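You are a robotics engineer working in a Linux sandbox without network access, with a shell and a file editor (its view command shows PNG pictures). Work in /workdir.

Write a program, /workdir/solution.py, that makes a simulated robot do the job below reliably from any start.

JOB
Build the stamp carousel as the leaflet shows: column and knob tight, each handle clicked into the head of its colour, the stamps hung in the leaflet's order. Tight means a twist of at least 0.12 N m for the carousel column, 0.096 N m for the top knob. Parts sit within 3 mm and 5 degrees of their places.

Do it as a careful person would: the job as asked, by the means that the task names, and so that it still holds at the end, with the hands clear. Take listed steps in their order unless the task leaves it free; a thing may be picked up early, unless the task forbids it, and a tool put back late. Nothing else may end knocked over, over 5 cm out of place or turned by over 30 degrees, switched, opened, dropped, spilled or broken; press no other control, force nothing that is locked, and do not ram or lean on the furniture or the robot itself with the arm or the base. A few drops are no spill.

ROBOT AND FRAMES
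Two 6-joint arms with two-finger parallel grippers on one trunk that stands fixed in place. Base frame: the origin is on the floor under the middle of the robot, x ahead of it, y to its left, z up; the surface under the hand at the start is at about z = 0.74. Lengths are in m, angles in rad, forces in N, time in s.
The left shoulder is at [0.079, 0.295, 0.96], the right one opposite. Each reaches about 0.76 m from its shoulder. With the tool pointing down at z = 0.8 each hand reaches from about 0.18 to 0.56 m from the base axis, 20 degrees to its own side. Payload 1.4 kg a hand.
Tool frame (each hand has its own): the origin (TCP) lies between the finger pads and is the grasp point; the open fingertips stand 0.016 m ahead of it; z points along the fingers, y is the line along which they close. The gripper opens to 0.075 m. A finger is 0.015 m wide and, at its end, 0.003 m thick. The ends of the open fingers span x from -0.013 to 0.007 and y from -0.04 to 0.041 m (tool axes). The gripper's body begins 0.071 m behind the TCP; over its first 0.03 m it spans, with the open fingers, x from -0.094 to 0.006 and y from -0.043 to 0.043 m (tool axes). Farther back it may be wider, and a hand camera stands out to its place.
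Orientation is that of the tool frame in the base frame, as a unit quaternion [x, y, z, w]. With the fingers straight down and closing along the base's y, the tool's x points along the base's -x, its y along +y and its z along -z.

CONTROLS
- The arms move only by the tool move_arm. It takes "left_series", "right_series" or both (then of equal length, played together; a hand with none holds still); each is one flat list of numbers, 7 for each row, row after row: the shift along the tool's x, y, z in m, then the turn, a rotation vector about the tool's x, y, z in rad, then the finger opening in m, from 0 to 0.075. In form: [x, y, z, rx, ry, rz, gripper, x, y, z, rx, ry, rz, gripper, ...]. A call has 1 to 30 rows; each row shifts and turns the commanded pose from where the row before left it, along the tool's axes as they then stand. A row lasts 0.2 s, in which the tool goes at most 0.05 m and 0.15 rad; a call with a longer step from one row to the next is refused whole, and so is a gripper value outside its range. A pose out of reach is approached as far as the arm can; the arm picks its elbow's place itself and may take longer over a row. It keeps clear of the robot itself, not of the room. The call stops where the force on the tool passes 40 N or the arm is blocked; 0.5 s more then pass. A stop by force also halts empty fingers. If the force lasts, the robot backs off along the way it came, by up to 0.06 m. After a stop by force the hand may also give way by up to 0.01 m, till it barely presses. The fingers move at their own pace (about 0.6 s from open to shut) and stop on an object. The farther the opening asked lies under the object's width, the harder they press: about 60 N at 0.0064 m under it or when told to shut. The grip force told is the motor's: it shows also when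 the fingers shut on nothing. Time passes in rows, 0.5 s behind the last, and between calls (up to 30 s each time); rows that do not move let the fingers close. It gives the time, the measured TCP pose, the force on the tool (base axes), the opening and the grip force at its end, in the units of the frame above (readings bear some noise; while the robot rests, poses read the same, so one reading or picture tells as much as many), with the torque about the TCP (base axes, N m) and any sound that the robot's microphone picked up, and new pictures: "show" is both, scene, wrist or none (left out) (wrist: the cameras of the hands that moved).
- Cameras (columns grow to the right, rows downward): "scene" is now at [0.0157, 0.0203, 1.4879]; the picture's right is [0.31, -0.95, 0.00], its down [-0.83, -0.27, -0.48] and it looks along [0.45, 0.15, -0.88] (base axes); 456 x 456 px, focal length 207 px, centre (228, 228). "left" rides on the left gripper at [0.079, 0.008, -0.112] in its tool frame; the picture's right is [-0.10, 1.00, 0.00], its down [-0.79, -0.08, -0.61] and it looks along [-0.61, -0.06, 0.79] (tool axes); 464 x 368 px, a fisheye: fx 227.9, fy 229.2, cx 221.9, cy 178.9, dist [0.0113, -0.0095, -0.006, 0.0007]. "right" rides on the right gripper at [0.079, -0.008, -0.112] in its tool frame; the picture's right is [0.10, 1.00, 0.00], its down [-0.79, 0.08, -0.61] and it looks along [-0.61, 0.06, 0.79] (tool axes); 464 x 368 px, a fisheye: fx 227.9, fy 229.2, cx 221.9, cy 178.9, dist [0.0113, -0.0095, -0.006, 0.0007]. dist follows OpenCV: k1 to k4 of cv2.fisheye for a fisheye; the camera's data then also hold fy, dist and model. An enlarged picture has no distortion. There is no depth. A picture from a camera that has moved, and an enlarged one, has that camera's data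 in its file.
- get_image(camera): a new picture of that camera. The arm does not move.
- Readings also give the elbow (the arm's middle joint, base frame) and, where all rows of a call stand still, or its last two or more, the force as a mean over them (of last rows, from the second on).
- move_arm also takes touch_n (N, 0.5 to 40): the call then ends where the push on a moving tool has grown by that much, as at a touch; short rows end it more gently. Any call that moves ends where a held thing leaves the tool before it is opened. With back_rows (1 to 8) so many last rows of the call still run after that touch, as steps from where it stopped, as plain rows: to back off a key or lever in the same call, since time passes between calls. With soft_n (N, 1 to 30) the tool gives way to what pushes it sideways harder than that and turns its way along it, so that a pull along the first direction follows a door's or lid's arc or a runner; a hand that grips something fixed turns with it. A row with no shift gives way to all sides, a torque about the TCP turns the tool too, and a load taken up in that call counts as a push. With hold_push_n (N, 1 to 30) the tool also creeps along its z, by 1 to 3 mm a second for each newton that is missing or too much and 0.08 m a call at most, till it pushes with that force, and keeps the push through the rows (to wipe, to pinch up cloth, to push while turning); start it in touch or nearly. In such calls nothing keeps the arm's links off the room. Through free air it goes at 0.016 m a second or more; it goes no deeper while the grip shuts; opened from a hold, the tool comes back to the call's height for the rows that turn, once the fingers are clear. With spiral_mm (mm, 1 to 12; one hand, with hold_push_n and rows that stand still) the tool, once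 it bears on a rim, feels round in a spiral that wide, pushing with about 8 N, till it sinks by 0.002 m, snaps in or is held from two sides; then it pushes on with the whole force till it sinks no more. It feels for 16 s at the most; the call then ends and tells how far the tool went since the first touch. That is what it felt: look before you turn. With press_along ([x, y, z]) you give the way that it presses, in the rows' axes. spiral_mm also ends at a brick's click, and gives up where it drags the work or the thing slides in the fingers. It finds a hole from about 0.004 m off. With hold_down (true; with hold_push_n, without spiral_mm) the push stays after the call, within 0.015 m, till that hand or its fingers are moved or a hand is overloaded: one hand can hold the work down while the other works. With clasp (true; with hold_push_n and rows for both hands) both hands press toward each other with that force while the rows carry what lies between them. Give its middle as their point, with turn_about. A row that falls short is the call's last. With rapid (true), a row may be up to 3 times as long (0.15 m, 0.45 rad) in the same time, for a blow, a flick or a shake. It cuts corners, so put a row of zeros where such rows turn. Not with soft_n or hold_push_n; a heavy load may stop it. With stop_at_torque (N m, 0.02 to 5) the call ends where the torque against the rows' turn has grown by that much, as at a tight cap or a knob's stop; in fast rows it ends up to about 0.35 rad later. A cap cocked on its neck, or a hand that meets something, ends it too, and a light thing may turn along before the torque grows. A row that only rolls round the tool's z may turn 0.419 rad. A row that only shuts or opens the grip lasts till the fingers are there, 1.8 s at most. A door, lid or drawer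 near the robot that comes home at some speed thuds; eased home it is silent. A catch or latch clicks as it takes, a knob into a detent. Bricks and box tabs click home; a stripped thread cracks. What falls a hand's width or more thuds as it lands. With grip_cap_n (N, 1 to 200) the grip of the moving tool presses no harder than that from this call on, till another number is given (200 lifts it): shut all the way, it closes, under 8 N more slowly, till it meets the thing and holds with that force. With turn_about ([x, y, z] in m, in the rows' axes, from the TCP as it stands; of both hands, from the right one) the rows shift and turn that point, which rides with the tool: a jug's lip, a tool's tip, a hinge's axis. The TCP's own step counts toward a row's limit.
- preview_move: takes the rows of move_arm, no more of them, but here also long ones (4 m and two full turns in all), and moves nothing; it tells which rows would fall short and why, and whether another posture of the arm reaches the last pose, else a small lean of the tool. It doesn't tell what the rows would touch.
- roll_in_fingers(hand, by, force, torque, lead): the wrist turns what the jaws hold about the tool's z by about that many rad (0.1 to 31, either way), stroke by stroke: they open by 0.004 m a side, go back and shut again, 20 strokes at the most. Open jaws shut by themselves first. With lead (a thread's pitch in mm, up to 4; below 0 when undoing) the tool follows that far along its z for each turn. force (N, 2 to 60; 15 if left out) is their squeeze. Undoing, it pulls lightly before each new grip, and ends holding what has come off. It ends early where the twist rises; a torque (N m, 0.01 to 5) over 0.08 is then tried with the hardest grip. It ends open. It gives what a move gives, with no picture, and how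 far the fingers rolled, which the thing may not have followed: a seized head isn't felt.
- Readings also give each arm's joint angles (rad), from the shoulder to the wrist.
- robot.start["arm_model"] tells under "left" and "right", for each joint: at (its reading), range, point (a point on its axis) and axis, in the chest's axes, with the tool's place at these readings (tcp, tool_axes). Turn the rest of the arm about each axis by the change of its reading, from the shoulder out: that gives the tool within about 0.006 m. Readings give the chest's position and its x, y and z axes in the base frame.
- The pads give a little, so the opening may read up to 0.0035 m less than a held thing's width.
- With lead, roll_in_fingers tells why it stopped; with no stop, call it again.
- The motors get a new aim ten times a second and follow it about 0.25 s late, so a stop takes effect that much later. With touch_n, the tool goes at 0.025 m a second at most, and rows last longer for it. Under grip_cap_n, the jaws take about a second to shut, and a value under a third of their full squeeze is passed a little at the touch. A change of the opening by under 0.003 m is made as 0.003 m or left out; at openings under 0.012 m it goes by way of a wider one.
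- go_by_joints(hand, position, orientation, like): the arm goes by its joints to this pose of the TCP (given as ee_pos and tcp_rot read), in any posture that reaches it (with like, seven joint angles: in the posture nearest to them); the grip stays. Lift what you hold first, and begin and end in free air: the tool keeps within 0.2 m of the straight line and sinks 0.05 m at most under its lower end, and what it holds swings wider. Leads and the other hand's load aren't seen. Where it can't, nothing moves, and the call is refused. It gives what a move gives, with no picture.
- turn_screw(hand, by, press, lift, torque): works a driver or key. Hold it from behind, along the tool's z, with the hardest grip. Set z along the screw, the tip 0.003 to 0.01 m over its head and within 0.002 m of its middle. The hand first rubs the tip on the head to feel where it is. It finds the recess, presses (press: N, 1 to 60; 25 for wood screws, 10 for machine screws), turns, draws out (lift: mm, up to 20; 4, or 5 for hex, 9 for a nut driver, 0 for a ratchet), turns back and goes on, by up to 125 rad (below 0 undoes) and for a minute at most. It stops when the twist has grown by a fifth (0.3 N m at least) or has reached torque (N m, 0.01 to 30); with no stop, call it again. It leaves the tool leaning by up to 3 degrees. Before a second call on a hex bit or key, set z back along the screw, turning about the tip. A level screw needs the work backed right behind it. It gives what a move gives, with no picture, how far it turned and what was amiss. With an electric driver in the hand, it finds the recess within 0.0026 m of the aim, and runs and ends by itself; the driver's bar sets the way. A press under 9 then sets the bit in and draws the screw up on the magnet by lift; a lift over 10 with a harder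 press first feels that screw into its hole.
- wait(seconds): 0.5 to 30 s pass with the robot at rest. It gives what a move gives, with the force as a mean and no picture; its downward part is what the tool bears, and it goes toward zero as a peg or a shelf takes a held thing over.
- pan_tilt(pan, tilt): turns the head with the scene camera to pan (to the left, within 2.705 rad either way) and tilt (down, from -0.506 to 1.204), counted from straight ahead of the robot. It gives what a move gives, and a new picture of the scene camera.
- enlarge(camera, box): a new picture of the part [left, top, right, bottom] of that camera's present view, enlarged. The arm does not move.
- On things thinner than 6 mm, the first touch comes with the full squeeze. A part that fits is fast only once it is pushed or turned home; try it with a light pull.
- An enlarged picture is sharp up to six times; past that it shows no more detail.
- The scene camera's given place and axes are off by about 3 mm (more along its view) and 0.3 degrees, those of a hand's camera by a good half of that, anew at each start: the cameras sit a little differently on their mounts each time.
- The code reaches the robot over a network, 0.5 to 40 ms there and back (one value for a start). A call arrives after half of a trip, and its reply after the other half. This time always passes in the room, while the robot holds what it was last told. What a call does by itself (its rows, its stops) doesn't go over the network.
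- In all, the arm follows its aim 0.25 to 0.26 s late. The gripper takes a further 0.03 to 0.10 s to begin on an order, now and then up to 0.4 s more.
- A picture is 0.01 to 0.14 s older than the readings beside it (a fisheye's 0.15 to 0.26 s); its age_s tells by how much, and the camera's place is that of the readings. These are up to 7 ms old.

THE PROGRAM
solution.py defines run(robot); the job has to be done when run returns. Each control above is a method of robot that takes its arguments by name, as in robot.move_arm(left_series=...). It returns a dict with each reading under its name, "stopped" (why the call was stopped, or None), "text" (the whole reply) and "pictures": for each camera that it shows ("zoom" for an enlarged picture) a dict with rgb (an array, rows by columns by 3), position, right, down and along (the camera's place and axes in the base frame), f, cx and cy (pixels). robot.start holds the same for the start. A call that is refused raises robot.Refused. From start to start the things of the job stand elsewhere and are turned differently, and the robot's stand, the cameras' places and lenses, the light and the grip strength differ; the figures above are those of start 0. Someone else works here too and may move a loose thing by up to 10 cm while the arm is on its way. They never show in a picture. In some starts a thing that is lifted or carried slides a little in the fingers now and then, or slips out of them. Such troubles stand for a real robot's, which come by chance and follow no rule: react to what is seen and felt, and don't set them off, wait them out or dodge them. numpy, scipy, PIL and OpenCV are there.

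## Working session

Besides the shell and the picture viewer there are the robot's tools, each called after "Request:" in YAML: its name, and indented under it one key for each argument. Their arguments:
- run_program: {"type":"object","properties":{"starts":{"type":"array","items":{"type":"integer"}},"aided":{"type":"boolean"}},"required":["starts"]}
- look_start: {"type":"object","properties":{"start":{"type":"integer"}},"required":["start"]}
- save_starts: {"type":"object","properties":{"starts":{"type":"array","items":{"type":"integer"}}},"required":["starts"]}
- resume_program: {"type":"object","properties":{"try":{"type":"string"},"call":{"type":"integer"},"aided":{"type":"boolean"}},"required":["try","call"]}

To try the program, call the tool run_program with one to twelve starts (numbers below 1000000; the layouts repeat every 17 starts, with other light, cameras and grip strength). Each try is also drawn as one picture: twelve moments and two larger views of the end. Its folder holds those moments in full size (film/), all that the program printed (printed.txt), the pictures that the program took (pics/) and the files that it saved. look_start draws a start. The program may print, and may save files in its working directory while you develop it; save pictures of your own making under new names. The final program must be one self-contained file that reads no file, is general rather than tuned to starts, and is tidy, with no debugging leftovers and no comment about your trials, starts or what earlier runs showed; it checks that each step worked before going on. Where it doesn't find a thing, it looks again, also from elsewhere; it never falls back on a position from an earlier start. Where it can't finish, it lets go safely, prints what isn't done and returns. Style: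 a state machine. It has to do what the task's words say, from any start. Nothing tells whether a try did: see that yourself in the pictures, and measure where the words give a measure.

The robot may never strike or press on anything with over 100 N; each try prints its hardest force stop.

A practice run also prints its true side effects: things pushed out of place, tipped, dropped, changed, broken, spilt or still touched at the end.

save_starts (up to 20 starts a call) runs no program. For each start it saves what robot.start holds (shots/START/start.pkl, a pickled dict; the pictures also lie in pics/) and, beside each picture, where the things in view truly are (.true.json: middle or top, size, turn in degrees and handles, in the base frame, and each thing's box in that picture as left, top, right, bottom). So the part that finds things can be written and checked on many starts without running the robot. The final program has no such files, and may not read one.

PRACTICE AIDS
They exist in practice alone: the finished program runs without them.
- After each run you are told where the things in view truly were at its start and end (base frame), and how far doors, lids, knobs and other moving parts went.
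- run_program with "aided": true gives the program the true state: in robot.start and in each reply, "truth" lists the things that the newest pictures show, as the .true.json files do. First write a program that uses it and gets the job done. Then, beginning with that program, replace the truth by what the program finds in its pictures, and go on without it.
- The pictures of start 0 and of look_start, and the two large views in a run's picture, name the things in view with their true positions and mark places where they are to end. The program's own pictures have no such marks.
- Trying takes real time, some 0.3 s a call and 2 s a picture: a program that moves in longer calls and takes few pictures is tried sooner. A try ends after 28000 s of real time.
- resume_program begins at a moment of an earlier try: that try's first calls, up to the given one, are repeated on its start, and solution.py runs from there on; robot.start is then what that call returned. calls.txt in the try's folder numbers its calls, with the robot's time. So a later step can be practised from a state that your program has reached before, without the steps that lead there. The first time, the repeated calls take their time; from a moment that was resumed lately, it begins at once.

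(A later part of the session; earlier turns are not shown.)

```bash
cd /workdir; cat dev/src/15_shapes.py dev/src/30_arm.py
```

```text
# ---------------------------------------------------------------- shapes of the parts

def strokes(lines, step):
    """Points and tangents along straight lines given by their ends."""
    P, D = [np.zeros((0, 3))], [np.zeros((0, 3))]
    for a, b in np.asarray(lines, float):
        count = int(np.clip(norm(b - a) / step, 0, 40))
        P.append(a + (b - a) * ((np.arange(count) + 0.5) / max(count, 1))[:, None])
        D.append(np.tile(unit(b - a), (count, 1)))
    return np.vstack(P), np.vstack(D)


class Round:
    """A solid of revolution about z. Its outline runs from bottom to top; all sizes are given in mm.

    rims are the mouths of holes (facing up or down) and steps, bulb is the height of its thickest place, tilts are the ways it can rest."""

    CELL, ROOM = 0.0005, 0.04

    def __init__(self, outline, rims=(), bulb=0, tilts=(0,)):
        self.outline = np.array(outline, float) / 1000
        self.rims = np.array(rims, float).reshape(-1, 3) / [1000, 1000, 1]
        self.bulb, self.tilts = bulb / 1000 * UP, np.radians(tilts)
        self.length, self.radius = self.outline[-1, 1], self.outline[:, 0].max()
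        self.middle, self.size = UP * self.length / 2, np.hypot(self.radius, self.length / 2)
        step = np.diff(self.outline, axis=0)
        self.sides, self.normals = norm(step), unit(np.c_[step[:, 1], -step[:, 0]])
        self.levels = self.outline[:, 1] + np.arange(len(self.outline)) * 1e-9
        cells = np.stack(np.meshgrid(np.arange(0, self.radius + self.ROOM, self.CELL),
                                     np.arange(-self.ROOM, self.length + self.ROOM, self.CELL), indexing='ij'), -1)
        off = cells[:, :, None] - self.outline[:-1]
        off -= step * np.clip((off * step).sum(-1) / self.sides ** 2, 0, 1)[..., None]
        self.field = norm(off).min(-1) * np.where(cells[..., 0] < self.radius_at(cells[..., 1]), -1, 1)

    def radius_at(self, z):
        return np.interp(z, self.levels, self.outline[:, 0], left=-1, right=-1)

    def distance(self, P):
        cell = np.stack([np.hypot(P[..., 0], P[..., 1]), P[..., 2] + self.ROOM], -1) / self.CELL
        kept = np.clip(cell, 0, np.array(self.field.shape) - 1)
        index = kept.round().astype(int)
        return self.field[index[..., 0], index[..., 1]] + norm(cell - kept) * self.CELL * 0.8

    def resting(self, tilt, yaw, floor=TABLE):
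        """Its pose at rest with the bulb over the origin; yaw is the way that its bottom end points."""
        T = pose(rot(UP * yaw) @ rot([0, -tilt, 0]))
        return shifted(T, UP * (floor - self.lowest(T)) - flat(carry(T, self.bulb)))

    def lowest(self, T):
        r, z = self.outline.T
        return T[2, 3] + np.min(z * T[2, 2] - r * np.hypot(T[2, 0], T[2, 1]))

    def blocks(self):
        """Convex blocks of corner points that make up the solid."""
        ring = bearing(np.linspace(0, 2 * np.pi, 32, endpoint=False))
        rings = [r * ring + z * UP for r, z in self.outline[1:-1]]
        return [np.vstack(pair) for pair in zip(rings, rings[1:])]

    def skin(self, step=0.005):
        P = strokes([(r0 * bearing(0) + z0 * UP, r1 * bearing(0) + z1 * UP)
                     for (r0, z0), (r1, z1) in zip(self.outline, self.outline[1:])], step)[0][:, ::2]
        return np.vstack([r * bearing(np.linspace(0, 2 * np.pi, int(4 + 3 * r / step) * 2, endpoint=False)) + z * UP
                          for r, z in np.vstack([P, self.outline[1:-1]])])

    def hides(self, P, eye, margin=0.0):
        """Whether the solid lies between the eye and each point (own frame)."""
        way = unit(eye - P)
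        nearest = ((self.middle - P) * way).sum(1)
        lo, hi = np.maximum(nearest - self.size, 0.0008), nearest + self.size
        tried = (hi > lo) & (norm(P + nearest[:, None] * way - self.middle) < self.size + margin)
        t = lo[tried, None] + (hi - lo)[tried, None] * np.linspace(0, 1, 64) ** 1.5
        Q = P[tried, None] + t[..., None] * way[tried, None]
        tried[tried] = (np.hypot(Q[..., 0], Q[..., 1]) < self.radius_at(Q[..., 2]) + margin).any(1)
        return tried

    def edges(self, eye, step):
        """Points and tangents of the edges seen from the eye (own frame); the solid lies to their right."""
        P, D = [], []
        er, ea = np.hypot(eye[0], eye[1]), np.arctan2(eye[1], eye[0])

        def circle(r):
            return ea + np.linspace(0, 2 * np.pi, int(np.clip(2 * np.pi * r / step, 12, 140)), endpoint=False)

        def add(r, z, a, out, upright=False):
            P.append(np.c_[r * np.cos(a), r * np.sin(a), z + 0 * a])
            along = out[0] * UP - out[1] * bearing(a) if upright else bearing(a + np.pi / 2)
            D.append(along * np.sign((np.cross(along, out[0] * bearing(a) + out[1] * UP) * (eye - P[-1])).sum(1))[:, None])

        for i, (r, z) in enumerate(self.outline[1:-1], 1):
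            n0, n1 = self.normals[i - 1], self.normals[i]
            a = circle(r)
            w0, w1 = ((n[0] * (er * np.cos(a - ea) - r) + n[1] * (eye[2] - z)) * side / norm(eye)
                      for n, side in zip((n0, n1), self.sides[i - 1:]))
            if n0[0] * n1[1] - n0[1] * n1[0] > 0:
                add(r, z, a[(w0 * w1 < 0) | (np.minimum(w0, w1) > step) & (n0 @ n1 < 0.35)], n0 + n1)
        for i, n in enumerate(self.normals):
            (r0, z0), (r1, z1) = self.outline[i:i + 2]
            c = (r0 - n[1] * (eye[2] - z0) / n[0]) / max(er, 1e-9) if n[0] > 0.05 else 2
            count = int(self.sides[i] / step * np.hypot(er, 1e-9) / norm(eye))
            if abs(c) < 1 and count:
                t = (np.arange(count) + 0.5) / count
                for side in (1, -1):
                    add(r0 + t * (r1 - r0), z0 + t * (z1 - z0), ea + side * np.arccos(c) + 0 * t, n, True)
        for r, z, facing in self.rims:
            if not facing or (eye[2] - z) * facing > 0.15 * er:
                add(r, z, circle(r), (-1, 0) if facing else (0, 1))
        P, D = np.vstack(P), np.vstack(D)
        seen = ~self.hides(P, eye, -0.0001)
        return P[seen], D[seen]


class Wheel(Round):
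    """The disc with its hub and its six slots, the first of them along x."""

    SLOT = np.array([(79.5, -9.5, 0), (76, -6.2, 0), (52, -6.2, 0), (52, 6.2, 0), (76, 6.2, 0), (79.5, 9.5, 0)]) / 1000
    THICK = 0.004

    def edges(self, eye, step):
        P, D = super().edges(eye, step)
        keep = (np.hypot(P[:, 0], P[:, 1]) < 0.07) | (np.cos(6 * np.arctan2(P[:, 1], P[:, 0])) < 0.7)
        lines = []
        for k in range(6):
            corners = self.SLOT @ rot(UP * k * np.pi / 3).T
            for a, b in zip(corners, corners[1:]):
                faces = np.cross(b - a, UP) @ (eye - a) > 0
                lines.append(np.array([a, b]) + UP * self.THICK * (faces != (eye[2] > 0)))
        Q, E = strokes(lines, step)
        seen = ~self.hides(Q + UP * 0.005, eye)
        return np.vstack([P[keep], Q[seen]]), np.vstack([D[keep], E[seen]])


class Slab:
    """A box centred over its origin, with ellipses (x, y and half axes) marked on its top; sizes in mm."""

    def __init__(self, size, marks):
        self.half, self.marks = np.array(size) / 2000, np.array(marks) / 1000
        self.middle, self.size = self.half * UP, norm(self.half)
        self.bulb = self.middle

    def distance(self, P):
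        out = np.abs(P - self.middle) - self.half
        return norm(np.maximum(out, 0)) + np.minimum(out.max(-1), 0)

    def blocks(self):
        return [self.middle + self.half * [(x, y, z) for x in (1, -1) for y in (1, -1) for z in (1, -1)]]

    def hides(self, P, eye, margin=0.0):
        t = (self.middle + np.array([self.half, -self.half])[:, None] - P) / (unit(eye - P) + 1e-12)
        return t.max(0).min(1) > np.maximum(t.min(0).max(1), 0.0008)

    def edges(self, eye, step):
        lines, seen = [], eye - self.middle
        for along in range(3):
            i, j = (along + 1) % 3, (along + 2) % 3
            for si, sj in ((1, 1), (1, -1), (-1, 1), (-1, -1)):
                wi = (si * seen[i] - self.half[i]) / norm(seen) * 2 * self.half[j]
                wj = (sj * seen[j] - self.half[j]) / norm(seen) * 2 * self.half[i]
                if wi * wj < 0 or min(wi, wj) > step:
                    corner = np.zeros((2, 3))
                    corner[:, i], corner[:, j], corner[:, along] = si, sj, (1, -1)
                    lines.append(self.middle + self.half * corner)
        P, D = strokes(lines, step)
        for x, y, a, b in self.marks if seen[2] > 0 else ():
            t = np.linspace(0, 2 * np.pi, int(np.clip(6 * a / step, 8, 40)), endpoint=False)
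            P = np.vstack([P, bearing(t) * [a, b, 0] + [x, y, 2 * self.half[2]]])
            D = np.vstack([D, unit(bearing(t + np.pi / 2) * [a, b, 0])])
        return P, D


HEAD = Round([(0, 0), (14, 0), (14, 1.5), (15, 1.5), (15, 23.7), (0, 23.7)], [(4.5, 23.7, 1)], 12, (0, 90))
HANDLE = Round([(0, 0), (2.6, 0), (3.8, 1.4), (3.8, 10), (8.7, 10), (8.7, 13.8), (4.9, 13.8), (4.9, 40), (10.7, 40),
                (13, 46), (13, 57.5), (8.2, 62), (0, 64.8)], (), 51.5, (83.1,))
COLUMN = Round([(0, 0), (15, 0), (15, 14), (9, 20), (9, 95), (5, 95), (5, 129.3), (4.4, 130), (2.7, 130), (2.7, 141),
                (1.9, 142), (0, 142)], [(4.5, 0, -1), (15, 14, 0), (9, 20, 0), (9, 95, 0)], 60, (94.2,))
KNOB = Round([(0, 0), (9.6, 0), (9.6, 14), (14, 14), (14.7, 15.2), (14.7, 26.3), (12.7, 28), (0, 28)], (), 18)
COLLAR = Round([(0, 0), (11.9, 0), (11.9, 11), (0, 11)], [(5.5, 11, 1), (5.5, 0, -1)], 5.5)
FOOT = Round([(0, 0), (55.5, 0), (55.5, 11.7), (54.8, 12.7), (53, 13.3), (14, 22), (3.9, 22), (3.9, 32), (3, 34), (0, 34)])
WHEEL = Wheel([(0, 0), (80, 0), (80, 4), (14, 4), (14, 24), (0, 24)], [(5.5, 24, 1)])
BLOCK = Slab((110, 180, 16), [(x, y, 4.5, 4.5) for x in (31, -31) for y in (65, 0, -65)])
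LEAFLET = Slab((300, 422, 2), [(68, 164, 22, 36), (-106, -119.5, 34, 34)])
LEAFLET_LEAN = 0.534
# ---------------------------------------------------------------- one arm

class Setback(Exception):
    """A step did not go as meant; the job looks round and takes it up again."""


class Calibration:
    """How the true arm differs from its readings, learnt from sightings by the hand camera."""

    OFFSET, BASE, MOUNT, PLAY, SAG, FLOP = (slice(6 * k, 6 * k + 6) for k in range(6))
    USUAL = np.r_[np.zeros(18), -3.4, -1.8, -0.3, -0.8, -1.9, -1.7, 0, 0, 0, 3, 2, 0, 0, 0, 0, 2, 1.5, 0] / 1000
    SPREAD = np.r_[30, 40, 40, 60, 60, 60, 20, 20, 20, 25, 25, 25, 1.5, 1.5, 1.5, 3, 3, 3,
                   1, 1, 0.7, 1, 1, 1, 0.1, 1.5, 2, 5, 5, 3, 0.1, 0.1, 0.1, 2, 2, 3] / 1000

    def __init__(self, side):
        self.side, self.sightings = side, []
        self.use(self.USUAL.copy())

    def use(self, x):
        self.x = x
        self.base = moved(np.eye(4), x[self.BASE], SHOULDER[self.side])
        self.mount = camera_mount(self.side) @ moved(np.eye(4), x[self.MOUNT], np.zeros(3))

    def error(self, load, flank):
        x = self.x
        return x[self.OFFSET] + x[self.PLAY] * flank + x[self.SAG] * load + x[self.FLOP] * np.tanh(load / 0.1)

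    def learn(self, q, flank, camera, info):
        floor = np.diag(np.repeat([0.0004, 0.0015], 3) ** 2)
        info = np.linalg.inv(np.linalg.inv(info + np.eye(6)) + floor)
        self.sightings.append((q, flank, gravity_load(self.side, q), camera, info))
        for _ in range(4):
            H = np.diag(self.SPREAD ** -2.0)
            b = H @ (self.USUAL - self.x)
            for q, flank, load, camera, info in self.sightings:
                a = q + self.error(load, flank)
                own = chain(self.side, a)[0] @ self.mount
                T = self.base @ own
                Jq = np.kron(np.eye(2), self.base[:3, :3]) @ jacobian(self.side, a, own[:3, 3])
                Jb = np.eye(6)
                Jb[:3, 3:] = np.cross(np.eye(3), T[:3, 3] - SHOULDER[self.side]).T
                J = np.hstack([Jq, Jb, np.kron(np.eye(2), T[:3, :3]), Jq * flank, Jq * load, Jq * np.tanh(load / 0.1)])
                miss = np.r_[camera[:3, 3] - T[:3, 3], rotvec(camera[:3, :3] @ T[:3, :3].T)]
                W = info / (1 + miss @ info @ miss / 30)
                H, b = H + J.T @ W @ J, b + J.T @ W @ miss
            self.use(self.x + np.linalg.solve(H, b))


class Arm:
    """Moves one arm in true joint angles, making up for its friction, play and calibration."""

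    PLAY = np.array([3.4, 2.0, 1.0, 1.5, 2.0, 1.7]) / 1000

    def __init__(self, robot, side):
        self.robot, self.side, self.cal = robot, side, Calibration(side)
        self.lead = np.array([[8, 18, 12, 9, 10, 12], [-8, -25, -14, -13, -10, -12]]) / 1000
        self.flank, self.held = np.zeros(6), None
        self.q = self.aim = read_joints(side, robot.start)
        self.take_readings(robot.start)
        self.grip = min(self.opening, 0.075)
        self.lens = robot.start['pictures'][side]

    def take_readings(self, reply):
        self.advance(read_joints(self.side, reply))
        self.opening, self.reply = reply[self.side + '_opening'], reply
        self.force = np.array(reply.get(self.side + '_mean force', reply[self.side + '_wrist_force']))

    def advance(self, q):
        self.flank = np.clip(self.flank + (q - self.q) / self.PLAY, -1, 1)
        self.q = q

    @property
    def a(self):
        return self.q + self.cal.error(gravity_load(self.side, self.q), self.flank)

    @property
    def T(self):
        return self.pose_at(self.a)

    @property
    def camera(self):
        return self.T @ self.cal.mount

    def pose_at(self, a):
        return self.cal.base @ chain(self.side, a)[0]

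    def joints_for(self, T, spare=0.05):
        a = inverse_chain(self.side, inv(self.cal.base) @ T)
        q = a - self.cal.x[Calibration.OFFSET]
        return np.where(np.all((q > LOWEST + spare) & (q < HIGHEST - spare), -1)[..., None], a, np.nan)

    def send(self, aims, grips, **options):
        """Command the motors through these angles, splitting steps too long for a row."""
        rows, now = [], self.aim
        for aim, grip in zip(aims, grips):
            aim = np.clip(aim, LOWEST - [0, 0, 0.08, 0, 0, 0] + 0.004, HIGHEST - 0.004)
            for count in range(1, 40):
                T = chain(self.side, np.linspace(now, aim, count + 1))[0]
                steps = inv(T[:-1]) @ T[1:]
                shift, turn = steps[:, :3, 3], rotvec(steps[:, :3, :3])
                if norm(shift).max() < 0.048 and norm(turn).max() < (0.43 if options.get('rapid') else 0.145):
                    break
            rows += list(np.c_[shift, turn, [grip] * count])
            now = aim
        self.aim, self.grip = now, grips[-1]
        for first in range(0, len(rows), 30):
            series = [float(v) for v in np.ravel(rows[first:first + 30])]
            reply = self.robot.move_arm(**{self.side + '_series': series}, **options)
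            if reply['stopped']:
                self.take_readings(reply)
                self.reset_aim()
                raise Setback('the %s arm stopped: %s' % (self.side, reply['stopped']))
        return reply

    def reset_aim(self):
        """Set the commanded pose to where the arm is."""
        T = chain(self.side, self.q)[0]
        self.aim = self.q
        self.take_readings(self.robot.go_by_joints(hand=self.side, position=T[:3, 3].tolist(),
                                                   orientation=Rot.from_matrix(T[:3, :3]).as_quat().tolist()))

    def follow(self, path, grip=None, bias=None, dwell=1, relax=True, **options):
        """Lead each motor past its friction along true joint angles; bias adds to the aims (a push)."""
        aims, lead = [], self.aim - self.q
        way, travel = np.zeros(6), np.zeros(6)
        rest = self.lead.mean(0)
        for a in path:
            load = gravity_load(self.side, a)
            gap = a - self.q - self.cal.error(load, self.flank)
            step = np.where(np.abs(gap) > 0.0007, np.sign(gap), 0)
            q = np.where(step != 0, a - self.cal.error(load, step), self.q)
            lead = np.where(step > 0, self.lead[0], np.where(step < 0, self.lead[1], np.where(way != 0, lead, rest)))
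            travel = np.where(step * way < 0, 0, travel) + np.abs(q - self.q)
            way = np.where(step != 0, step, way)
            self.advance(q)
            aims.append(q + lead)
        push = 0 if bias is None else np.asarray(bias)
        aims = list(np.array(aims) + push)
        aims += [aims[-1]] * dwell + [self.q + rest] * (relax and bias is None)
        meant = self.q
        self.take_readings(self.send(aims, [self.grip if grip is None else grip] * len(aims), **options))
        return meant - self.q, way * (travel > 0.004)

    def move(self, path, grip=None, **options):
        """Follow a path through free air, and learn the friction from what it falls short by."""
        short, way = self.follow(path, grip, **options)
        change = 0.4 * np.clip(short, -0.008, 0.008)
        self.lead = self.lead + [change * (way > 0), change * (way < 0)]
        self.lead = np.array([np.clip(self.lead[0], 0.003, 0.045), np.clip(self.lead[1], -0.05, -0.003)])
        return short

    def settle(self, T, about=(0, 0, 0), within=0.0005, tries=5):
        """Bring a point of the tool to its place in T by small steps of as few joints as will do."""
        for _ in range(tries):
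            now = self.T
            miss = np.r_[carry(T, about) - carry(now, about), rotvec(T[:3, :3] @ now[:3, :3].T)]
            if norm(miss[:3] * [1, 1, 0.6]) < within and norm(miss[3:]) < 0.02:
                return True
            a = self.a
            scale = np.array([1, 1, 0.6, 0.04, 0.04, 0.02])
            J = scale[:, None] * (np.kron(np.eye(2), self.cal.base[:3, :3]) @
                                  jacobian(self.side, a, carry(chain(self.side, a)[0], about)))
            best = None
            for used in (np.arange(1, 64)[:, None] >> np.arange(6)) & 1:
                step = np.linalg.lstsq(J * used, scale * miss, rcond=None)[0] * used
                cost = np.sum((J @ step - scale * miss) ** 2) + np.sum((J * used * 0.001) ** 2)
                if best is None or cost < best[0]:
                    best = cost, step
            self.move([a + best[1]])
        return norm((carry(T, about) - carry(self.T, about)) * [1, 1, 0.6]) < within

    def paced(self, corners, step=0.035, turn=0.12):
        """Joint angles for each row through the corners, easing in and out."""
        corners = np.array([self.a, *corners])
        fine = np.concatenate([corners[:1]] + [np.linspace(a, b, 9)[1:] for a, b in zip(corners, corners[1:])])
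        T = chain(self.side, fine)[0]
        steps = inv(T[:-1]) @ T[1:]
        time = np.r_[0, np.cumsum(np.maximum(norm(steps[:, :3, 3]) / step, norm(rotvec(steps[:, :3, :3])) / turn) + 1e-9)]
        t = np.linspace(0, 1, int(time[-1] * 1.2) + 3)[1:]
        t = time[-1] * (t - 0.2 * np.sin(2 * np.pi * t) / (2 * np.pi))
        return np.stack([np.interp(t, time, fine[:, j]) for j in range(6)], 1)

    def set_grip(self, opening, cap=None):
        options = {} if cap is None else {'grip_cap_n': cap}
        self.take_readings(self.send([self.aim] * 2, [opening] * 2, **options))
```

```bash
cd /workdir; cat dev/src/20_vision.py dev/src/25_finding.py
```

```text
# ---------------------------------------------------------------- seeing

GAMMA = 1.5


class View:
    """A picture with its camera; T is the camera's pose (x right, y down, z along)."""

    CONTRAST = np.float32([[0.58, 1.1, 0.6], [0.58, -1.1, 0.6], [0.58, 0, -1.2]]) / GAMMA

    def __init__(self, picture, T=None):
        self.rgb = picture['rgb']
        axes = np.column_stack([picture['right'], picture['down'], picture['along']])
        self.told = pose(Rot.from_matrix(axes).as_matrix(), picture['position'])
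        self.T = self.told if T is None else T
        self.f = np.array([picture['f'], picture.get('fy', picture['f'])])
        self.c = np.array([picture['cx'], picture['cy']]) - 0.5
        self.dist = picture['dist'] if picture.get('model') == 'fisheye' else None
        self.size = np.array(self.rgb.shape[1::-1])
        self.light = cv2.GaussianBlur((self.rgb.astype(np.float32) + 25) ** GAMMA, (0, 0), 0.8)
        self.blind = np.zeros(self.rgb.shape[:2], bool)

    def project(self, P):
        d = (np.asarray(P) - self.T[:3, 3]) @ self.T[:3, :3]
        if self.dist is None:
            return self.c + self.f * d[..., :2] / np.maximum(d[..., 2:], 1e-4)
        r = np.linalg.norm(d[..., :2], axis=-1, keepdims=True) + 1e-12
        t = np.arctan2(r, d[..., 2:])
        return self.c + self.f * d[..., :2] / r * t * np.polyval([*self.dist[::-1], 1], np.minimum(t, 1.5) ** 2)

    def ray(self, uv):
        m = (np.asarray(uv, float) - self.c) / self.f
        if self.dist is None:
            d = np.concatenate([m, np.ones_like(m[..., :1])], -1)
        else:
            t = r = np.linalg.norm(m, axis=-1, keepdims=True) + 1e-12
            for _ in range(5):
                t = r / np.polyval([*self.dist[::-1], 1], t * t)
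            d = np.concatenate([m / r * np.sin(t), np.cos(t)], -1)
        return d / np.linalg.norm(d, axis=-1, keepdims=True) @ self.T[:3, :3].T

    def at_height(self, uv, z):
        d = self.ray(uv)
        return self.T[:3, 3] + d * ((z - self.T[2, 3]) / d[..., 2:])

    def shows(self, uv, border=2):
        ok = np.all((uv >= border) & (uv < self.size - 1 - border), axis=-1)
        ij = np.clip(np.nan_to_num(uv), 0, self.size - 1).round().astype(int)
        return ok & ~self.blind[ij[..., 1], ij[..., 0]]

    def cover(self, blocks, T):
        """The pixels that convex blocks cover, as a window of the picture and a mask in it."""
        if self.dist is not None:
            blocks = [np.concatenate([(b[:, None] * t + b * (1 - t)).reshape(-1, 3) for t in (0.5, 0.25)])
                      if len(b) == 8 else b for b in blocks]
        corners = [np.clip(self.project(carry(T, block)), -3000, 3000) for block in blocks]
        low = np.clip(np.vstack(corners).min(0) - 8, 0, self.size - 1).astype(int)
        high = np.clip(np.vstack(corners).max(0) + 9, low + 1, self.size).astype(int)
        mask = np.zeros((high - low)[::-1], np.uint8)
        for uv in corners:
            cv2.fillConvexPoly(mask, cv2.convexHull((16 * (uv - low)).astype(np.int32)), 1, shift=4)
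        return np.s_[low[1]:high[1], low[0]:high[0]], mask

    def mask(self, blocks, T, rim=2):
        window, mask = self.cover(blocks, T)
        self.blind[window] |= grown(mask, rim)

    def mask_hand(self, tool, opening):
        self.mask(hand_blocks(opening), tool, int(1.5 + 0.008 * self.f[0]))
        if self.dist is not None:
            self.blind[int(self.c[1] + 0.45 * self.f[1]):] = True

    def sample(self, uv):
        uv = uv.astype(np.float32)
        return cv2.remap(self.light, uv[..., 0], uv[..., 1], cv2.INTER_LINEAR, borderMode=cv2.BORDER_REPLICATE)

    @cached_property
    def hsv(self):
        return cv2.cvtColor(cv2.GaussianBlur((self.rgb / self.grey).astype(np.float32), (0, 0), 1), cv2.COLOR_RGB2HSV)

    @cached_property
    def slopes(self):
        """For twelve directions, how much of an edge runs across each, and how much the light rises along it."""
        tones = np.log(self.light) @ self.CONTRAST
        gx, gy = cv2.Sobel(tones, -1, 1, 0) / 8, cv2.Sobel(tones, -1, 0, 1) / 8
        xx, xy, yy = (gx * gx).sum(2), (gx * gy).sum(2), (gy * gy).sum(2)
        angle, size = 0.5 * np.arctan2(2 * xy, xx - yy), np.sqrt(xx + yy)
        size = np.maximum(size - cv2.GaussianBlur(size, (0, 0), 1.5), 0)
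        size = size / (size + 0.006) * ~self.blind
        maps = []
        for way in np.arange(12, dtype=np.float32) * np.pi / 12:
            edge = size * np.cos(2 * (angle - way)).clip(-0.5, 1) ** 3
            rise = edge.clip(0) * np.sign(gx[..., 0] * np.cos(way) + gy[..., 0] * np.sin(way))
            maps.append([cv2.GaussianBlur(layer, (0, 0), 1.1) for layer in (edge, rise)])
        return np.array(maps)

    def matches(self, uv, normal, low, high):
        """How well edge points match at every second shift from low to high."""
        total = np.zeros(((high - low) // 2 + 1)[::-1], np.float32)
        for corner, way in zip(uv.round().astype(int) + low, ways(normal) % 12):
            skip = np.maximum(0, (1 - corner) // 2)
            u, v = corner + 2 * skip
            target = total[skip[1]:, skip[0]:]
            edge = self.slopes[way, 0, v:v + 2 * target.shape[0]:2, u:u + 2 * target.shape[1]:2]
            target[:edge.shape[0], :edge.shape[1]] += edge
        return total / max(len(uv), 1)

    def match(self, shape, T, shifts, others=()):
        """How well the shape's edges match at each shift in space.

        The shiny column is known best by its steps and by the shade along its sides."""
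        P, uv, normal = contour(self, shape, T, others, 3.0)
        u, v = np.clip(self.project(P + shifts[:, None]).round().astype(int), 0, self.size - 1).transpose(2, 0, 1)
        way = ways(normal)
        edge = self.slopes[way % 12, 0, v, u]
        if shape is not COLUMN:
            return edge.sum(1) / max(len(P), 20)
        step = np.abs(normal @ unit(np.subtract(*self.project(carry(T, [0.1 * UP, 0 * UP]))))) > 0.5
        side = edge + np.where(way < 12, -0.35, 0.35) * self.slopes[way % 12, 1, v, u]
        return (2 * edge[:, step].sum(1) / max(step.sum(), 20) + side[:, ~step].sum(1) / max((~step).sum(), 20)) / 3

    def agreement(self, shape, T, others=()):
        """The share of the shape's edge points at which the picture has an edge that runs the same way."""
        _, uv, normal = contour(self, shape, T, others, 3.0)
        if not len(uv):
            return 0.0
        offset, strength = find_edges(self, uv, normal, 2)
        at, aside = uv + offset[:, None] * normal, np.c_[normal[:, 1], -normal[:, 0]]
        cross = norm(np.diff(np.log(self.sample(np.stack([at - aside, at + aside], 1))), axis=1) @ self.CONTRAST)[:, 0] / 2
        good = np.clip((strength - 2 * cross) / 0.012, 0, 1) * np.exp(-0.5 * (offset / 1.2) ** 2)
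        return good.sum() / max(len(uv), 12)


def ways(normal):
    return np.round(np.arctan2(normal[:, 1], normal[:, 0]) / np.pi * 12).astype(int) % 24


def grown(mask, by):
    return cv2.dilate(mask.astype(np.uint8), cv2.getStructuringElement(cv2.MORPH_ELLIPSE, (2 * by + 1,) * 2)) > 0


def peaks(values, apart, count):
    """The pixels of the highest values that lie apart, with these values."""
    values, found = values.copy(), []
    for _ in range(count):
        _, best, _, at = cv2.minMaxLoc(values)
        found.append((np.array(at), best))
        cv2.circle(values, at, apart, -1, -1)
    return found


def contour(view, shape, T, others=(), spacing=4.0):
    """The shape's visible edge points in space, their pixels and their normals in the picture."""
    eye = carry(inv(T), view.T[:3, 3])
    P, D = shape.edges(eye, spacing * norm(eye) / view.f[0])
    P, D = carry(T, P), D @ T[:3, :3].T
    keep = view.shows(view.project(P))
    for other, To in others:
        if To is not T and keep.any():
            back = inv(To)
            keep[keep] = ~other.hides(carry(back, P[keep]), carry(back, view.T[:3, 3]), 0.0005)
    P, uv = P[keep], view.project(P[keep])
    along = unit(view.project(P + 1e-4 * D[keep]) - uv)
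    return P, uv, np.c_[along[:, 1], -along[:, 0]]


def contours(view, items, others=(), spacing=4.0):
    found = [contour(view, shape, T, [*others, *items], spacing) for shape, T in items]
    return [np.concatenate(x) for x in zip(*found)]


def search(views, shape, T, reach, turns=(0,), others=(), step=0.0012):
    """The best match of the shape's edges among level shifts and turns of T, and its pose."""
    span = np.arange(-int(reach / step), int(reach / step) + 1) * step
    shifts = np.stack(np.meshgrid(span, span, [0]), -1).reshape(-1, 3)
    found = []
    for turn in turns if np.sin(slant(T)) > 0.1 or type(shape) is not Round else (0,):
        tried = turned(T, UP * turn, carry(T, shape.bulb))
        match = np.mean([view.match(shape, tried, shifts, others) for view in views], 0)
        found.append((match.max(), shifted(tried, shifts[match.argmax()])))
    return max(found, key=lambda entry: entry[0])


def find_edges(view, uv, normal, reach):
    """How far along its normal each point lies from the best edge, and that edge's strength."""
    s = np.arange(-reach - 2, reach + 2.01, 0.5)
    line = uv[:, None] + s[None, :, None] * normal[:, None]
    aside = np.c_[normal[:, 1], -normal[:, 0]][:, None]
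    light = sum(view.sample(line + k * aside) for k in (-1.2, 0, 1.2))
    tones = light / light.mean(1, keepdims=True) @ view.CONTRAST
    slope = np.linalg.norm(tones[:, 4:] - tones[:, :-4], axis=2) / 2
    s = s[2:-2]
    slope *= view.shows(line[:, 2:-2], 1)
    mid = slope[:, 1:-1]
    peak = (mid >= slope[:, :-2]) & (mid > slope[:, 2:])
    merit = peak * np.sqrt(mid) * np.exp(-0.5 * (s[1:-1] / (0.8 * reach)) ** 2)
    k, rows = merit.argmax(1) + 1, np.arange(len(uv))
    a, b, c = slope[rows, k - 1], slope[rows, k], slope[rows, k + 1]
    return s[k] + 0.25 * np.clip((c - a) / np.maximum(2 * b - a - c, 1e-9), -1, 1), b * (merit.max(1) > 0)


def edge_rows(view, P, uv, normal, about, reach):
    """Weighted least-squares rows that tie a twist of the points to the edges found."""
    offset, strength = find_edges(view, uv, normal, reach)
    g = np.stack([np.einsum('ij,ij->i', view.project(P + 1e-5 * e) - uv, normal) / 1e-5 for e in np.eye(3)], 1)
    return np.c_[g, np.cross(P - about, g)], offset, np.clip((strength - 0.008) / 0.04, 0, 1)


def solve_robust(J, offset, weight, info, pull, scale):
    x = np.zeros(J.shape[1])
    for k in range(5):
        w = weight / (1 + ((offset - J @ x) / (scale * (2.5, 1.5, 1, 1, 1)[k])) ** 2) ** 2 / (3 * scale) ** 2
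        H = J.T @ (w[:, None] * J)
        x = np.linalg.solve(H + info, J.T @ (w * offset) + info @ pull)
    return x, H


def fit(views, items, about, sigma, others=(), reaches=(8, 5, 3, 2), frame=np.eye(3)):
    """The rigid motion, with spread sigma about a point, that lays the items' edges on the pictures'.

    Also gives the share of edge points that were found, and how firmly they fix the motion."""
    M = np.eye(4)
    B = np.kron(np.eye(2), frame)
    info = B @ np.diag(1 / np.square(sigma)) @ B.T
    support, H = 0.0, np.zeros((6, 6))
    for reach in reaches:
        centre = carry(M, about)
        seen = [(view, contours(view, [(shape, M @ T) for shape, T in items], others)) for view in views]
        rows = [edge_rows(view, *edges, centre, reach) for view, edges in seen if len(edges[0])]
        if not rows:
            return M, 0.0, H
        J, offset, weight = (np.concatenate(x) for x in zip(*rows))
        x, H = solve_robust(J, offset, weight, info, -np.r_[centre - about, rotvec(M[:3, :3])], max(0.6, reach / 4))
        M = moved(M, x, centre)
        support = np.sum((weight > 0.15) & (np.abs(offset - J @ x) < 1.2)) / max(len(J), 12)
    return M, support, H


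def locate(view, items, others, reach):
    """Correct a camera's pose, which may be off by so many pixels, by the things that it shows."""
    def turn_to(roll):
        view.T = given @ pose(rot(UP * roll))
        _, uv, normal = contours(view, items, others)
        near = np.array([reach, reach])
        spot, match = peaks(view.matches(uv, normal, -near, near), 1, 1)[0]
        if not len(uv):
            return 0.0, given
        return match, turned(view.T, swing(view.ray(uv.mean(0) + 2 * spot - near), view.ray(uv.mean(0))), view.T[:3, 3])

    given = view.T
    starts = [turn_to(roll) for roll in np.linspace(-0.12, 0.12, 9)] if reach > 8 else [(1, given)]
    best = given, 0.0, np.zeros((6, 6))
    for _, view.T in sorted(starts, key=lambda entry: -entry[0])[:3]:
        sigma = np.repeat([0.015, 0.05] if reach > 8 else [0.003, 0.01], 3)
        M, support, H = fit([view], items, view.T[:3, 3], sigma, others, (12, 10, 8, 5, 3, 2, 2) if reach > 8 else (5, 3, 2, 2))
        best = max(best, (inv(M) @ view.T, support, 9 * H), key=lambda entry: entry[1])
    view.T = best[0]
    return best[1:]
# ---------------------------------------------------------------- finding the parts

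ORDER = ('red', 'orange', 'yellow', 'green', 'blue', 'purple')

# The ranges of hue, saturation and brightness, all against the grey of the table.
PAINT = {'red': (-14, 9, 0.35, 1, 0, 9), 'orange': (10, 26, 0.48, 1, 0, 9), 'yellow': (36, 62, 0.45, 1, 0, 9),
         'green': (105, 165, 0.28, 1, 0, 9), 'blue': (205, 230, 0.42, 1, 0, 9), 'purple': (240, 290, 0.26, 1, 0, 9),
         'brass': (33, 56, 0.4, 1, 0, 9), 'wood': (23, 38, 0.22, 0.53, 0, 9), 'black': (-60, 300, 0, 0.35, 0, 0.56),
         'grey': (-60, 300, 0, 0.35, 0, 0.9), 'steel': (-60, 300, 0, 0.3, 0.5, 9), 'paper': (-60, 300, 0, 1, 0, 9)}


class Part:
    """A thing on the table: its pose (None while unknown) and the part that it sits on or in."""

    def __init__(self, name, shape, colour):
        self.name, self.shape, self.colour = name, shape, colour
        self.T, self.base = None, None

    @property
    def item(self):
        return self.shape, self.T

    @property
    def place(self):
        return carry(self.T, self.shape.bulb)


def painted(hsv, colour):
    h0, h1, s0, s1, v0, v1 = PAINT[colour]
    hue, saturation, value = (hsv[..., 0] + 60) % 360 - 60, hsv[..., 1], hsv[..., 2]
    return (h0 <= hue) & (hue <= h1) & (s0 <= saturation) & (saturation <= s1) & (v0 <= value) & (value <= v1)


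class Plan(View):
    """Pictures of the scene camera joined into one that looks straight down."""

    PIXEL, NEAR, FAR = 0.001, np.array([0.1, -0.52]), np.array([0.98, 0.64])

    def __init__(self, views):
        eye = views[0].T[:3, 3]
        height, width = ((self.FAR - self.NEAR) / self.PIXEL).astype(int)
        cy, cx = (self.FAR - eye[:2]) / self.PIXEL
        picture = dict(right=(0, -1, 0), down=(-1, 0, 0), along=(0, 0, -1), position=eye, cx=cx, cy=cy,
                       f=(eye[2] - TABLE - 0.012) / self.PIXEL, rgb=np.zeros((height, width, 3), np.uint8))
        super().__init__(picture)
        total, weight = 0, 1e-9
        for view in views:
            corners = np.float32([(0, 0), (width, 0), (width, height), (0, height)])
            warp = cv2.getPerspectiveTransform(corners, view.project(self.at_height(corners, TABLE)).astype(np.float32))
            inside = np.pad(np.ones(view.size[::-1] - 2, np.uint8), 1)
            share = (cv2.distanceTransform(inside, cv2.DIST_L1, 3) * (view.f[0] / 1000) ** 3)[..., None]
            layer = cv2.warpPerspective(np.dstack([view.rgb * share, share]).astype(np.float32), warp, (width, height),
                                        flags=cv2.INTER_LINEAR | cv2.WARP_INVERSE_MAP)
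            total, weight = total + layer[..., :3], weight + layer[..., 3:]
        super().__init__({**picture, 'rgb': total / weight})
        (u0, v0), (u1, v1) = self.project([(0.58, 0.35, TABLE), (0.3, -0.25, TABLE)]).astype(int)
        self.grey = np.median(self.rgb[v0:v1:3, u0:u1:3].reshape(-1, 3), 0)
        self.taken = np.zeros((height, width), bool)

    def claim(self, shape, T):
        window, mask = self.cover(shape.blocks(), T)
        self.taken[window] |= grown(mask, 1) & (shape is not BLOCK)
        self.slopes[(..., *window)] *= 1 - 0.8 * grown(mask, 2)

    def put(self, shape, T, uv):
        """T shifted level till the shape's bulb shows at a pixel."""
        bulb = carry(T, shape.bulb)
        return shifted(T, self.at_height(uv, bulb[2]) - bulb)

    def filling(self, mask, shape, T):
        """How much of the shape's cover the mask fills, and how much of the mask spills round it."""
        window, cover = self.cover(shape.blocks(), T)
        area = max(cover.sum(), 1)
        return (mask[window] & cover).sum() / area, (mask[window] & grown(cover, 4) & (cover == 0)).sum() / area

    def by_colour(self, shape, poses, mask):
        """Likely poses of a small part, from the blobs of its colour."""
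        _, labels, stats, _ = cv2.connectedComponentsWithStats(grown(~grown(~mask, 5), 5).astype(np.uint8))
        blobs = (labels > 0) & (stats[:, cv2.CC_STAT_AREA] < 5000)[labels]
        depth = cv2.GaussianBlur(cv2.distanceTransform(blobs.astype(np.uint8), cv2.DIST_L2, 5), (0, 0), 2)
        spots = [uv for uv, size in peaks(depth, 20, 20) if size > 0.45 * shape.radius / self.PIXEL]
        tried = [self.put(shape, T, uv) for uv in spots for T in poses]
        found = [search([self], shape, T, 0.008, step=0.002) for T in tried if self.filling(mask, shape, T)[0] > 0.45]
        return [(match + np.subtract(*self.filling(mask, shape, T)) / 2, T) for match, T in found]

    def by_edges(self, shape, poses, mask, others):
        """Likely poses of a large part, from edges that match its own on all its sides."""
        inner = np.pad(mask[60:-60, 80:-80], [(60, 60), (80, 80)])
        found, share = [], cv2.blur(inner.astype(np.float32), (31, 31))[::2, ::2] ** 2
        if shape is COLUMN:
            spots = self.project([T[:3, 3] for other, T in others if other is not LEAFLET]).astype(np.int32)
            away = cv2.distanceTransform(cv2.fillConvexPoly(np.ones_like(mask, np.uint8), cv2.convexHull(spots), 0), cv2.DIST_L2, 3)
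            share /= 1 + (away[::2, ::2] * self.PIXEL / 0.12) ** 4
        for T in poses:
            _, uv, normal = contour(self, shape, T, spacing=5)
            at = self.project(carry(T, shape.bulb)).round().astype(int)
            long, wide = np.linalg.svd(uv - uv.mean(0), full_matrices=False)[2]
            side = np.where(np.abs(normal @ long) > 0.6, 0, np.sign((uv - uv.mean(0)) @ wide))
            match = np.prod([self.matches(uv[side == k], normal[side == k], -at, self.size - 1 - at).clip(0.01)
                             for k in (-1, 0, 1)], 0) ** (1 / 3) * share
            found += [(merit, self.put(shape, T, 2 * spot)) for spot, merit in peaks(match, 12, 3)]
        return found

    def find(self, part, others, likely=()):
        """The pose at rest, or near a likely one, that the picture bears out best, and how well (0 to 1)."""
        shape, mask = part.shape, painted(self.hsv, part.colour) & ~self.taken
        small = shape.size < 0.04
        if small and part.colour != 'black':
            mask = ~grown(~grown(mask, 6), 6) & ~self.taken
        found = self.by_colour(shape, rests(shape), mask) if small else self.by_edges(shape, rests(shape), mask, others)
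        found += [(1.5, T) for T in likely if self.filling(mask, shape, T)[0] > 0.45]
        best = None, 0.0
        for _, T in sorted(found, key=lambda entry: -entry[0])[:24 if shape is COLUMN else 6]:
            match, T = search([self], shape, T, 0.004 if small else 0.013, np.linspace(-0.06, 0.06, 7) * (1 + small))
            if shape is not COLUMN:
                sigma = [0.01, 0.01, 1e-5, 1e-4, 1e-4, 0.2]
                T = fit([self], [(shape, T)], carry(T, shape.bulb), sigma, others, (3, 2, 2))[0] @ T
                match = (self.agreement(shape, T, others) + 2 * match) / 4
            fill, spill = self.filling(mask, shape, T)
            merit = 2 * match * min(1, (fill - small * spill) / 0.8) * (0.8 if shape is HEAD and slant(T) > 0.3 else 1)
            best = max(best, (T, merit), key=lambda entry: entry[1])
        return best


def rests(shape):
    """The ways that a part may be at rest, each somewhere in the middle of the table."""
    middle = np.array([0.45, 0.1, 0])
    if shape is LEAFLET:
        lean = pose(rot([0, LEAFLET_LEAN - np.pi / 2, 0]), TABLE * UP) @ pose(p=[shape.half[0], 0, 0])
        return [pose(rot(UP * yaw), (x, 0.2, 0)) @ lean for yaw in np.linspace(-0.15, 0.15, 7) for x in (0.58, 0.65)]
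    if shape is BLOCK or shape is WHEEL:
        yaws = np.linspace(-0.4, 0.4, 17) if shape is BLOCK else np.arange(12) * np.pi / 36
        return [pose(rot(UP * yaw), middle + TABLE * UP) for yaw in yaws]
    count = 72 if shape is COLUMN else 30
    poses = [shape.resting(tilt, yaw) for tilt in shape.tilts
             for yaw in np.arange(count if np.sin(tilt) > 0.1 else 1) * 2 * np.pi / count]
    return [shifted(T, middle) for T in poses]
```

```bash
cd /workdir; cat solution.py; cat dev/ds.py dev/dv.py dev/t.py dev/calb.py dev/build.py dev/pl.py mont.py; ls runs | tail -30
```

```text
import sys; sys.path.insert(0,'/workdir/dev')
from lib import *
import pickle,time
np.set_printoptions(precision=1,suppress=True,linewidth=170)
def run(robot):
    arms={h:Arm(robot,h) for h in ('left','right')};log=[]
    def keep(r,cam,tag,arm=None):
        p=dict(r['pictures'][cam]);p.update(tag=tag,truth=r.get('truth'))
        if arm: p.update(q=arm.q,flank=arm.flank,hand=arm.side,open=arm.opening)
        log.append(p);return p
    try:
        for h,s in (('left',1),('right',-1)):
            arms[h].move(arms[h].paced([[.55*s,-.1,1.75,1.35,0,0]]))
        r=robot.pan_tilt(pan=0.15,tilt=0.95);v=View(keep(r,'scene','wide'))
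        def zoom(P,half,tag):
            uv=v.project(np.array(P)+half*np.array([[1,1,0],[1,-1,0],[-1,1,0],[-1,-1,0]]));c=(uv.min(0)+uv.max(0))/2;w=np.ptp(uv,axis=0).max()/2
            keep(robot.enlarge(camera='scene',box=[float(x) for x in (*(c-w),*(c+w))]),'zoom',tag)
        for X in (0.33,0.62):
            for Y in (-.28,-.02,.24,.5): zoom([X,Y,.75],.15,'map')
        zoom([.7,.15,.85],.3,'leaflet')
        for h,s in (('left',1),('right',-1)):
            A=arms[h]
            for x,y,z,hd,lean,side in ((.36,.3,.9,0,0,0),(.36,.15,.87,1.0,0,.3),(.4,.02,.9,-1.1,.1,-.2),(.33,.12,.88,-.3,-.25,.45),(.42,.12,.89,0,.75,0),(.44,.25,.88,.5,.5,-.4),(.38,.2,.86,-1.3,.4,0),(.3,.2,.88,1.4,.35,0)):
                P=np.array([x,y*s,z]);d=P-SHOULDER[h];b=np.arctan2(d[1],d[0])
                a=A.joints_for(pose(rot(side*s*bearing(b))@tool_axes(b+hd*s,lean),P))
                if np.isnan(a).any(): print('no',h,x,y);continue
                sh=A.move(A.paced([a]));keep(robot.get_image(camera=h),h,'cal',A)
                if robot.start['head pan, tilt'][0]==-0.051: print(h,sh*1000,(A.T[:3,3]-P)*1000)
            if robot.start['head pan, tilt'][0]==-0.051:
                rng=np.random.default_rng(0)
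                for k in range(14):
                    T=pose(tool_axes(-.4*s,.5*(k%2)),np.array([.42,.12*s,.86])+rng.uniform(-.02,.02,3))
                    A.move(A.paced([A.joints_for(T)]));e=[norm(A.T[:3,3]-T[:3,3])]
                    for i in range(5):
                        if A.settle(T,within=.0004,tries=1) and i: e.append(norm(A.T[:3,3]-T[:3,3]));break
                        e.append(norm(A.T[:3,3]-T[:3,3]))
                    print(np.array(e)*1000, round(norm(rotvec(A.T[:3,:3]@T[:3,:3].T))*1000))
                print(A.lead*1000)
            A.move(A.paced([[.55*s,-.1,1.75,1.35,0,0]]))
    finally: pickle.dump(log,open('log.pkl','wb'))
import pickle,glob
def load(s):
    f=[g for g in glob.glob('/workdir/runs/01[012]_start%d/log.pkl'%s)][0]
    return pickle.load(open(f,'rb'))
"""debug drawing"""
from lib import *
def draw(view,items,gain=None,scale=1,col=(255,255,0),im=None):
    if im is None:
        gain=gain or 150/np.percentile(view.rgb,70)
        im=np.clip(view.rgb*gain,0,255).astype(np.uint8)
        if scale!=1: im=cv2.resize(im,None,fx=scale,fy=scale,interpolation=cv2.INTER_CUBIC)
    if items:
        P,uv,n=contours(view,items)
        for p in uv: cv2.circle(im,tuple((((p+.5)*scale-.5)*16).astype(int)),12,col,-1,16,4)
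    return im
def allparts():
    ps=[Part('leaflet',LEAFLET,'paper'),Part('block',BLOCK,'wood'),Part('foot',FOOT,'black'),Part('wheel',WHEEL,'grey')]
    ps+=[Part(c+' head',HEAD,c) for c in ORDER]+[Part(c+' handle',HANDLE,c) for c in ORDER]
    return ps+[Part('collar',COLLAR,'brass'),Part('knob',KNOB,'black'),Part('column',COLUMN,'steel')]
from dv import *; from ds import *; from pl import *
import sys,time,json
ims=[]
TN={'foot':'carousel foot','wheel':'stamp wheel','collar':'brass collar','knob':'top knob','column':'carousel column','head':'stamp head','handle':'stamp handle'}
for s in map(int,sys.argv[1:]):
    L=load(s); t=time.time(); P=Plan([View(p) for p in L if p['tag'] in('wide','map','leaflet')])
    tr=[t for p in L for t in (p['truth'] or [])]
    ps=allparts(); out=[]; tt=[]
    for p in ps:
        t0=time.time();p.T,m=P.find(p,[q.item for q in ps if q.T is not None],[ps[1].T@pose(p=(x,y,.006)) for x,y,_,_ in BLOCK.marks] if p.shape is HANDLE else []); tt.append(time.time()-t0)
        if p.T is not None: P.claim(*p.item)
        n=TN.get(p.name.split()[-1]);e=''
        if p.T is None: e='?'
        elif n and p.name!='purple handle':
            c=carry(p.T,p.shape.middle);d,k=min((norm((c-t['centre'])[:2]),i) for i,t in enumerate(tr) if t['name']==n)
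            if d>.013 or abs(np.degrees(slant(p.T))-tr[k]['tilt'])>20: e='!'
        out.append('%2.0f%s'%(100*m,e))
    print('%2d'%s,'%.1fs'%(time.time()-t),' '.join(out))
    pickle.dump([(p.name,p.T) for p in ps],open('/workdir/tmp/map_%d.pkl'%s,'wb'))
    if any('!' in o or '?' in o for o in out) or len(sys.argv)<6: ims.append(draw(P,[p.item for p in ps if p.T is not None])[180:820,30:1050])
print(np.round(tt,1))
if ims: grid(ims[:4],2,scale=.9)
from dv import *; from ds import *; from pl import *
import sys,time
np.set_printoptions(precision=1,suppress=True,linewidth=200)
def run(s):
    L=load(s);M=dict(pickle.load(open('/workdir/tmp/map_%d.pkl'%s,'rb')));ps=allparts()
    items=[(p.shape,M[p.name]) for p in ps if p.name not in('leaflet','column')];others=[(COLUMN,M['column']),(LEAFLET,M['leaflet'])]
    out={}
    for h in ('left','right'):
        C=Calibration(h);txt=[];t=time.time()
        for k,p in enumerate([p for p in L if p.get('hand')==h]):
            tool=C.base@chain(h,p['q']+C.error(gravity_load(h,p['q']),p['flank']))[0]
            v=View(p,tool@C.mount);v.mask_hand(tool,p['open'])
            sup,info=locate(v,items,others,40 if k<2 else 20 if k<4 else 12)
            e=norm(carry(v.T@inv(C.mount),[0,0,0])-tool[:3,3])*1000
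            txt.append('%.0f/%.1f'%(100*sup,e))
            if sup>.5: C.learn(p['q'],p['flank'],v.T,info)
        res=[];loo=[]
        for i,(q,f,l,cam,info) in enumerate(C.sightings):
            tool=C.base@chain(h,q+C.error(l,f))[0];res.append(norm((cam@inv(C.mount))[:3,3]-tool[:3,3])*1000)
        print(s,h[0],'%.0fs'%(time.time()-t),' '.join(txt),'| res',np.array(res));out[h]=C.sightings,C.x
    pickle.dump(out,open('/workdir/tmp/cal_%d.pkl'%s,'wb'))
for s in map(int,sys.argv[1:]): run(s)
import glob,sys
s=''.join(open(f).read().rstrip('\n')+'\n\n\n' for f in sorted(glob.glob('/workdir/dev/src/*.py'))).rstrip('\n')+'\n'
open('/workdir/dev/lib.py','w').write(s)
if len(sys.argv)>1: open('/workdir/solution.py','w').write(s)
"""tiny plotting helper"""
import numpy as np, cv2
COL=[(255,0,0),(0,150,0),(0,0,255),(200,0,200),(0,160,160),(0,0,0),(255,128,0)]
def panel(series,w=440,h=280,title='',dots=True,line=True):
    im=np.full((h,w,3),255,np.uint8)
    X=np.concatenate([np.asarray(s[0],float) for s in series]);Y=np.concatenate([np.asarray(s[1],float) for s in series])
    x0,x1,y0,y1=X.min(),X.max()+1e-12,Y.min(),Y.max()+1e-12
    f=lambda x,y:(int(50+(x-x0)/(x1-x0)*(w-60)),int(h-20-(y-y0)/(y1-y0)*(h-40)))
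    for t in np.linspace(y0,y1,5):
        cv2.line(im,f(x0,t),f(x1,t),(225,225,225));cv2.putText(im,'%.3g'%t,(0,f(x0,t)[1]+4),0,.35,(0,0,0))
    for t in np.linspace(x0,x1,5): cv2.putText(im,'%.3g'%t,(f(t,y0)[0]-15,h-5),0,.35,(0,0,0))
    if y0<0<y1: cv2.line(im,f(x0,0),f(x1,0),(150,150,150))
    for k,(x,y) in enumerate(series):
        P=[f(a,b) for a,b in zip(x,y)]
        if line: cv2.polylines(im,[np.array(P)],False,COL[k%7],1,16)
        if dots:
            for p in P: cv2.circle(im,p,2,COL[k%7],-1)
    cv2.putText(im,title,(60,13),0,.45,(0,0,0))
    return im
def grid(ims,cols,fn='/workdir/tmp/m.png',scale=1):
    h=max(i.shape[0] for i in ims);w=max(i.shape[1] for i in ims)
    W=np.zeros((h*((len(ims)+cols-1)//cols),w*cols,3),np.uint8)
    for k,i in enumerate(ims): W[h*(k//cols):h*(k//cols)+i.shape[0],w*(k%cols):w*(k%cols)+i.shape[1]]=i
    if scale!=1: W=cv2.resize(W,None,fx=scale,fy=scale,interpolation=cv2.INTER_AREA if scale<1 else cv2.INTER_CUBIC)
    cv2.imwrite(fn,W[...,::-1])
#!/usr/bin/env python3
"""mont.py cols scale files... -> tmp/m.png"""
import sys
from PIL import Image, ImageDraw
cols=int(sys.argv[1]); sc=float(sys.argv[2]); fs=sys.argv[3:]
ims=[Image.open(f).convert('RGB') for f in fs]
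ims=[i.resize((int(i.width*sc),int(i.height*sc)),Image.LANCZOS) for i in ims]
w=max(i.width for i in ims);h=max(i.height for i in ims)
W=Image.new('RGB',(w*cols,h*((len(ims)+cols-1)//cols)))
d=ImageDraw.Draw(W)
for k,i in enumerate(ims):
    W.paste(i,(w*(k%cols),h*(k//cols))); d.text((w*(k%cols)+2,h*(k//cols)+2),fs[k].split('/')[-1][:-4],fill=(255,255,0))
W.save('/workdir/tmp/m.png')
002_start0
003_start1
004_start1
005_start1
006_start1
007_start1
008_start1
009_start1
010_start1
011_start0
011_start2
011_start3
011_start4
011_start5
011_start6
011_start7
011_start8
012_start10
012_start11
012_start12
012_start13
012_start14
012_start15
012_start16
012_start9
```

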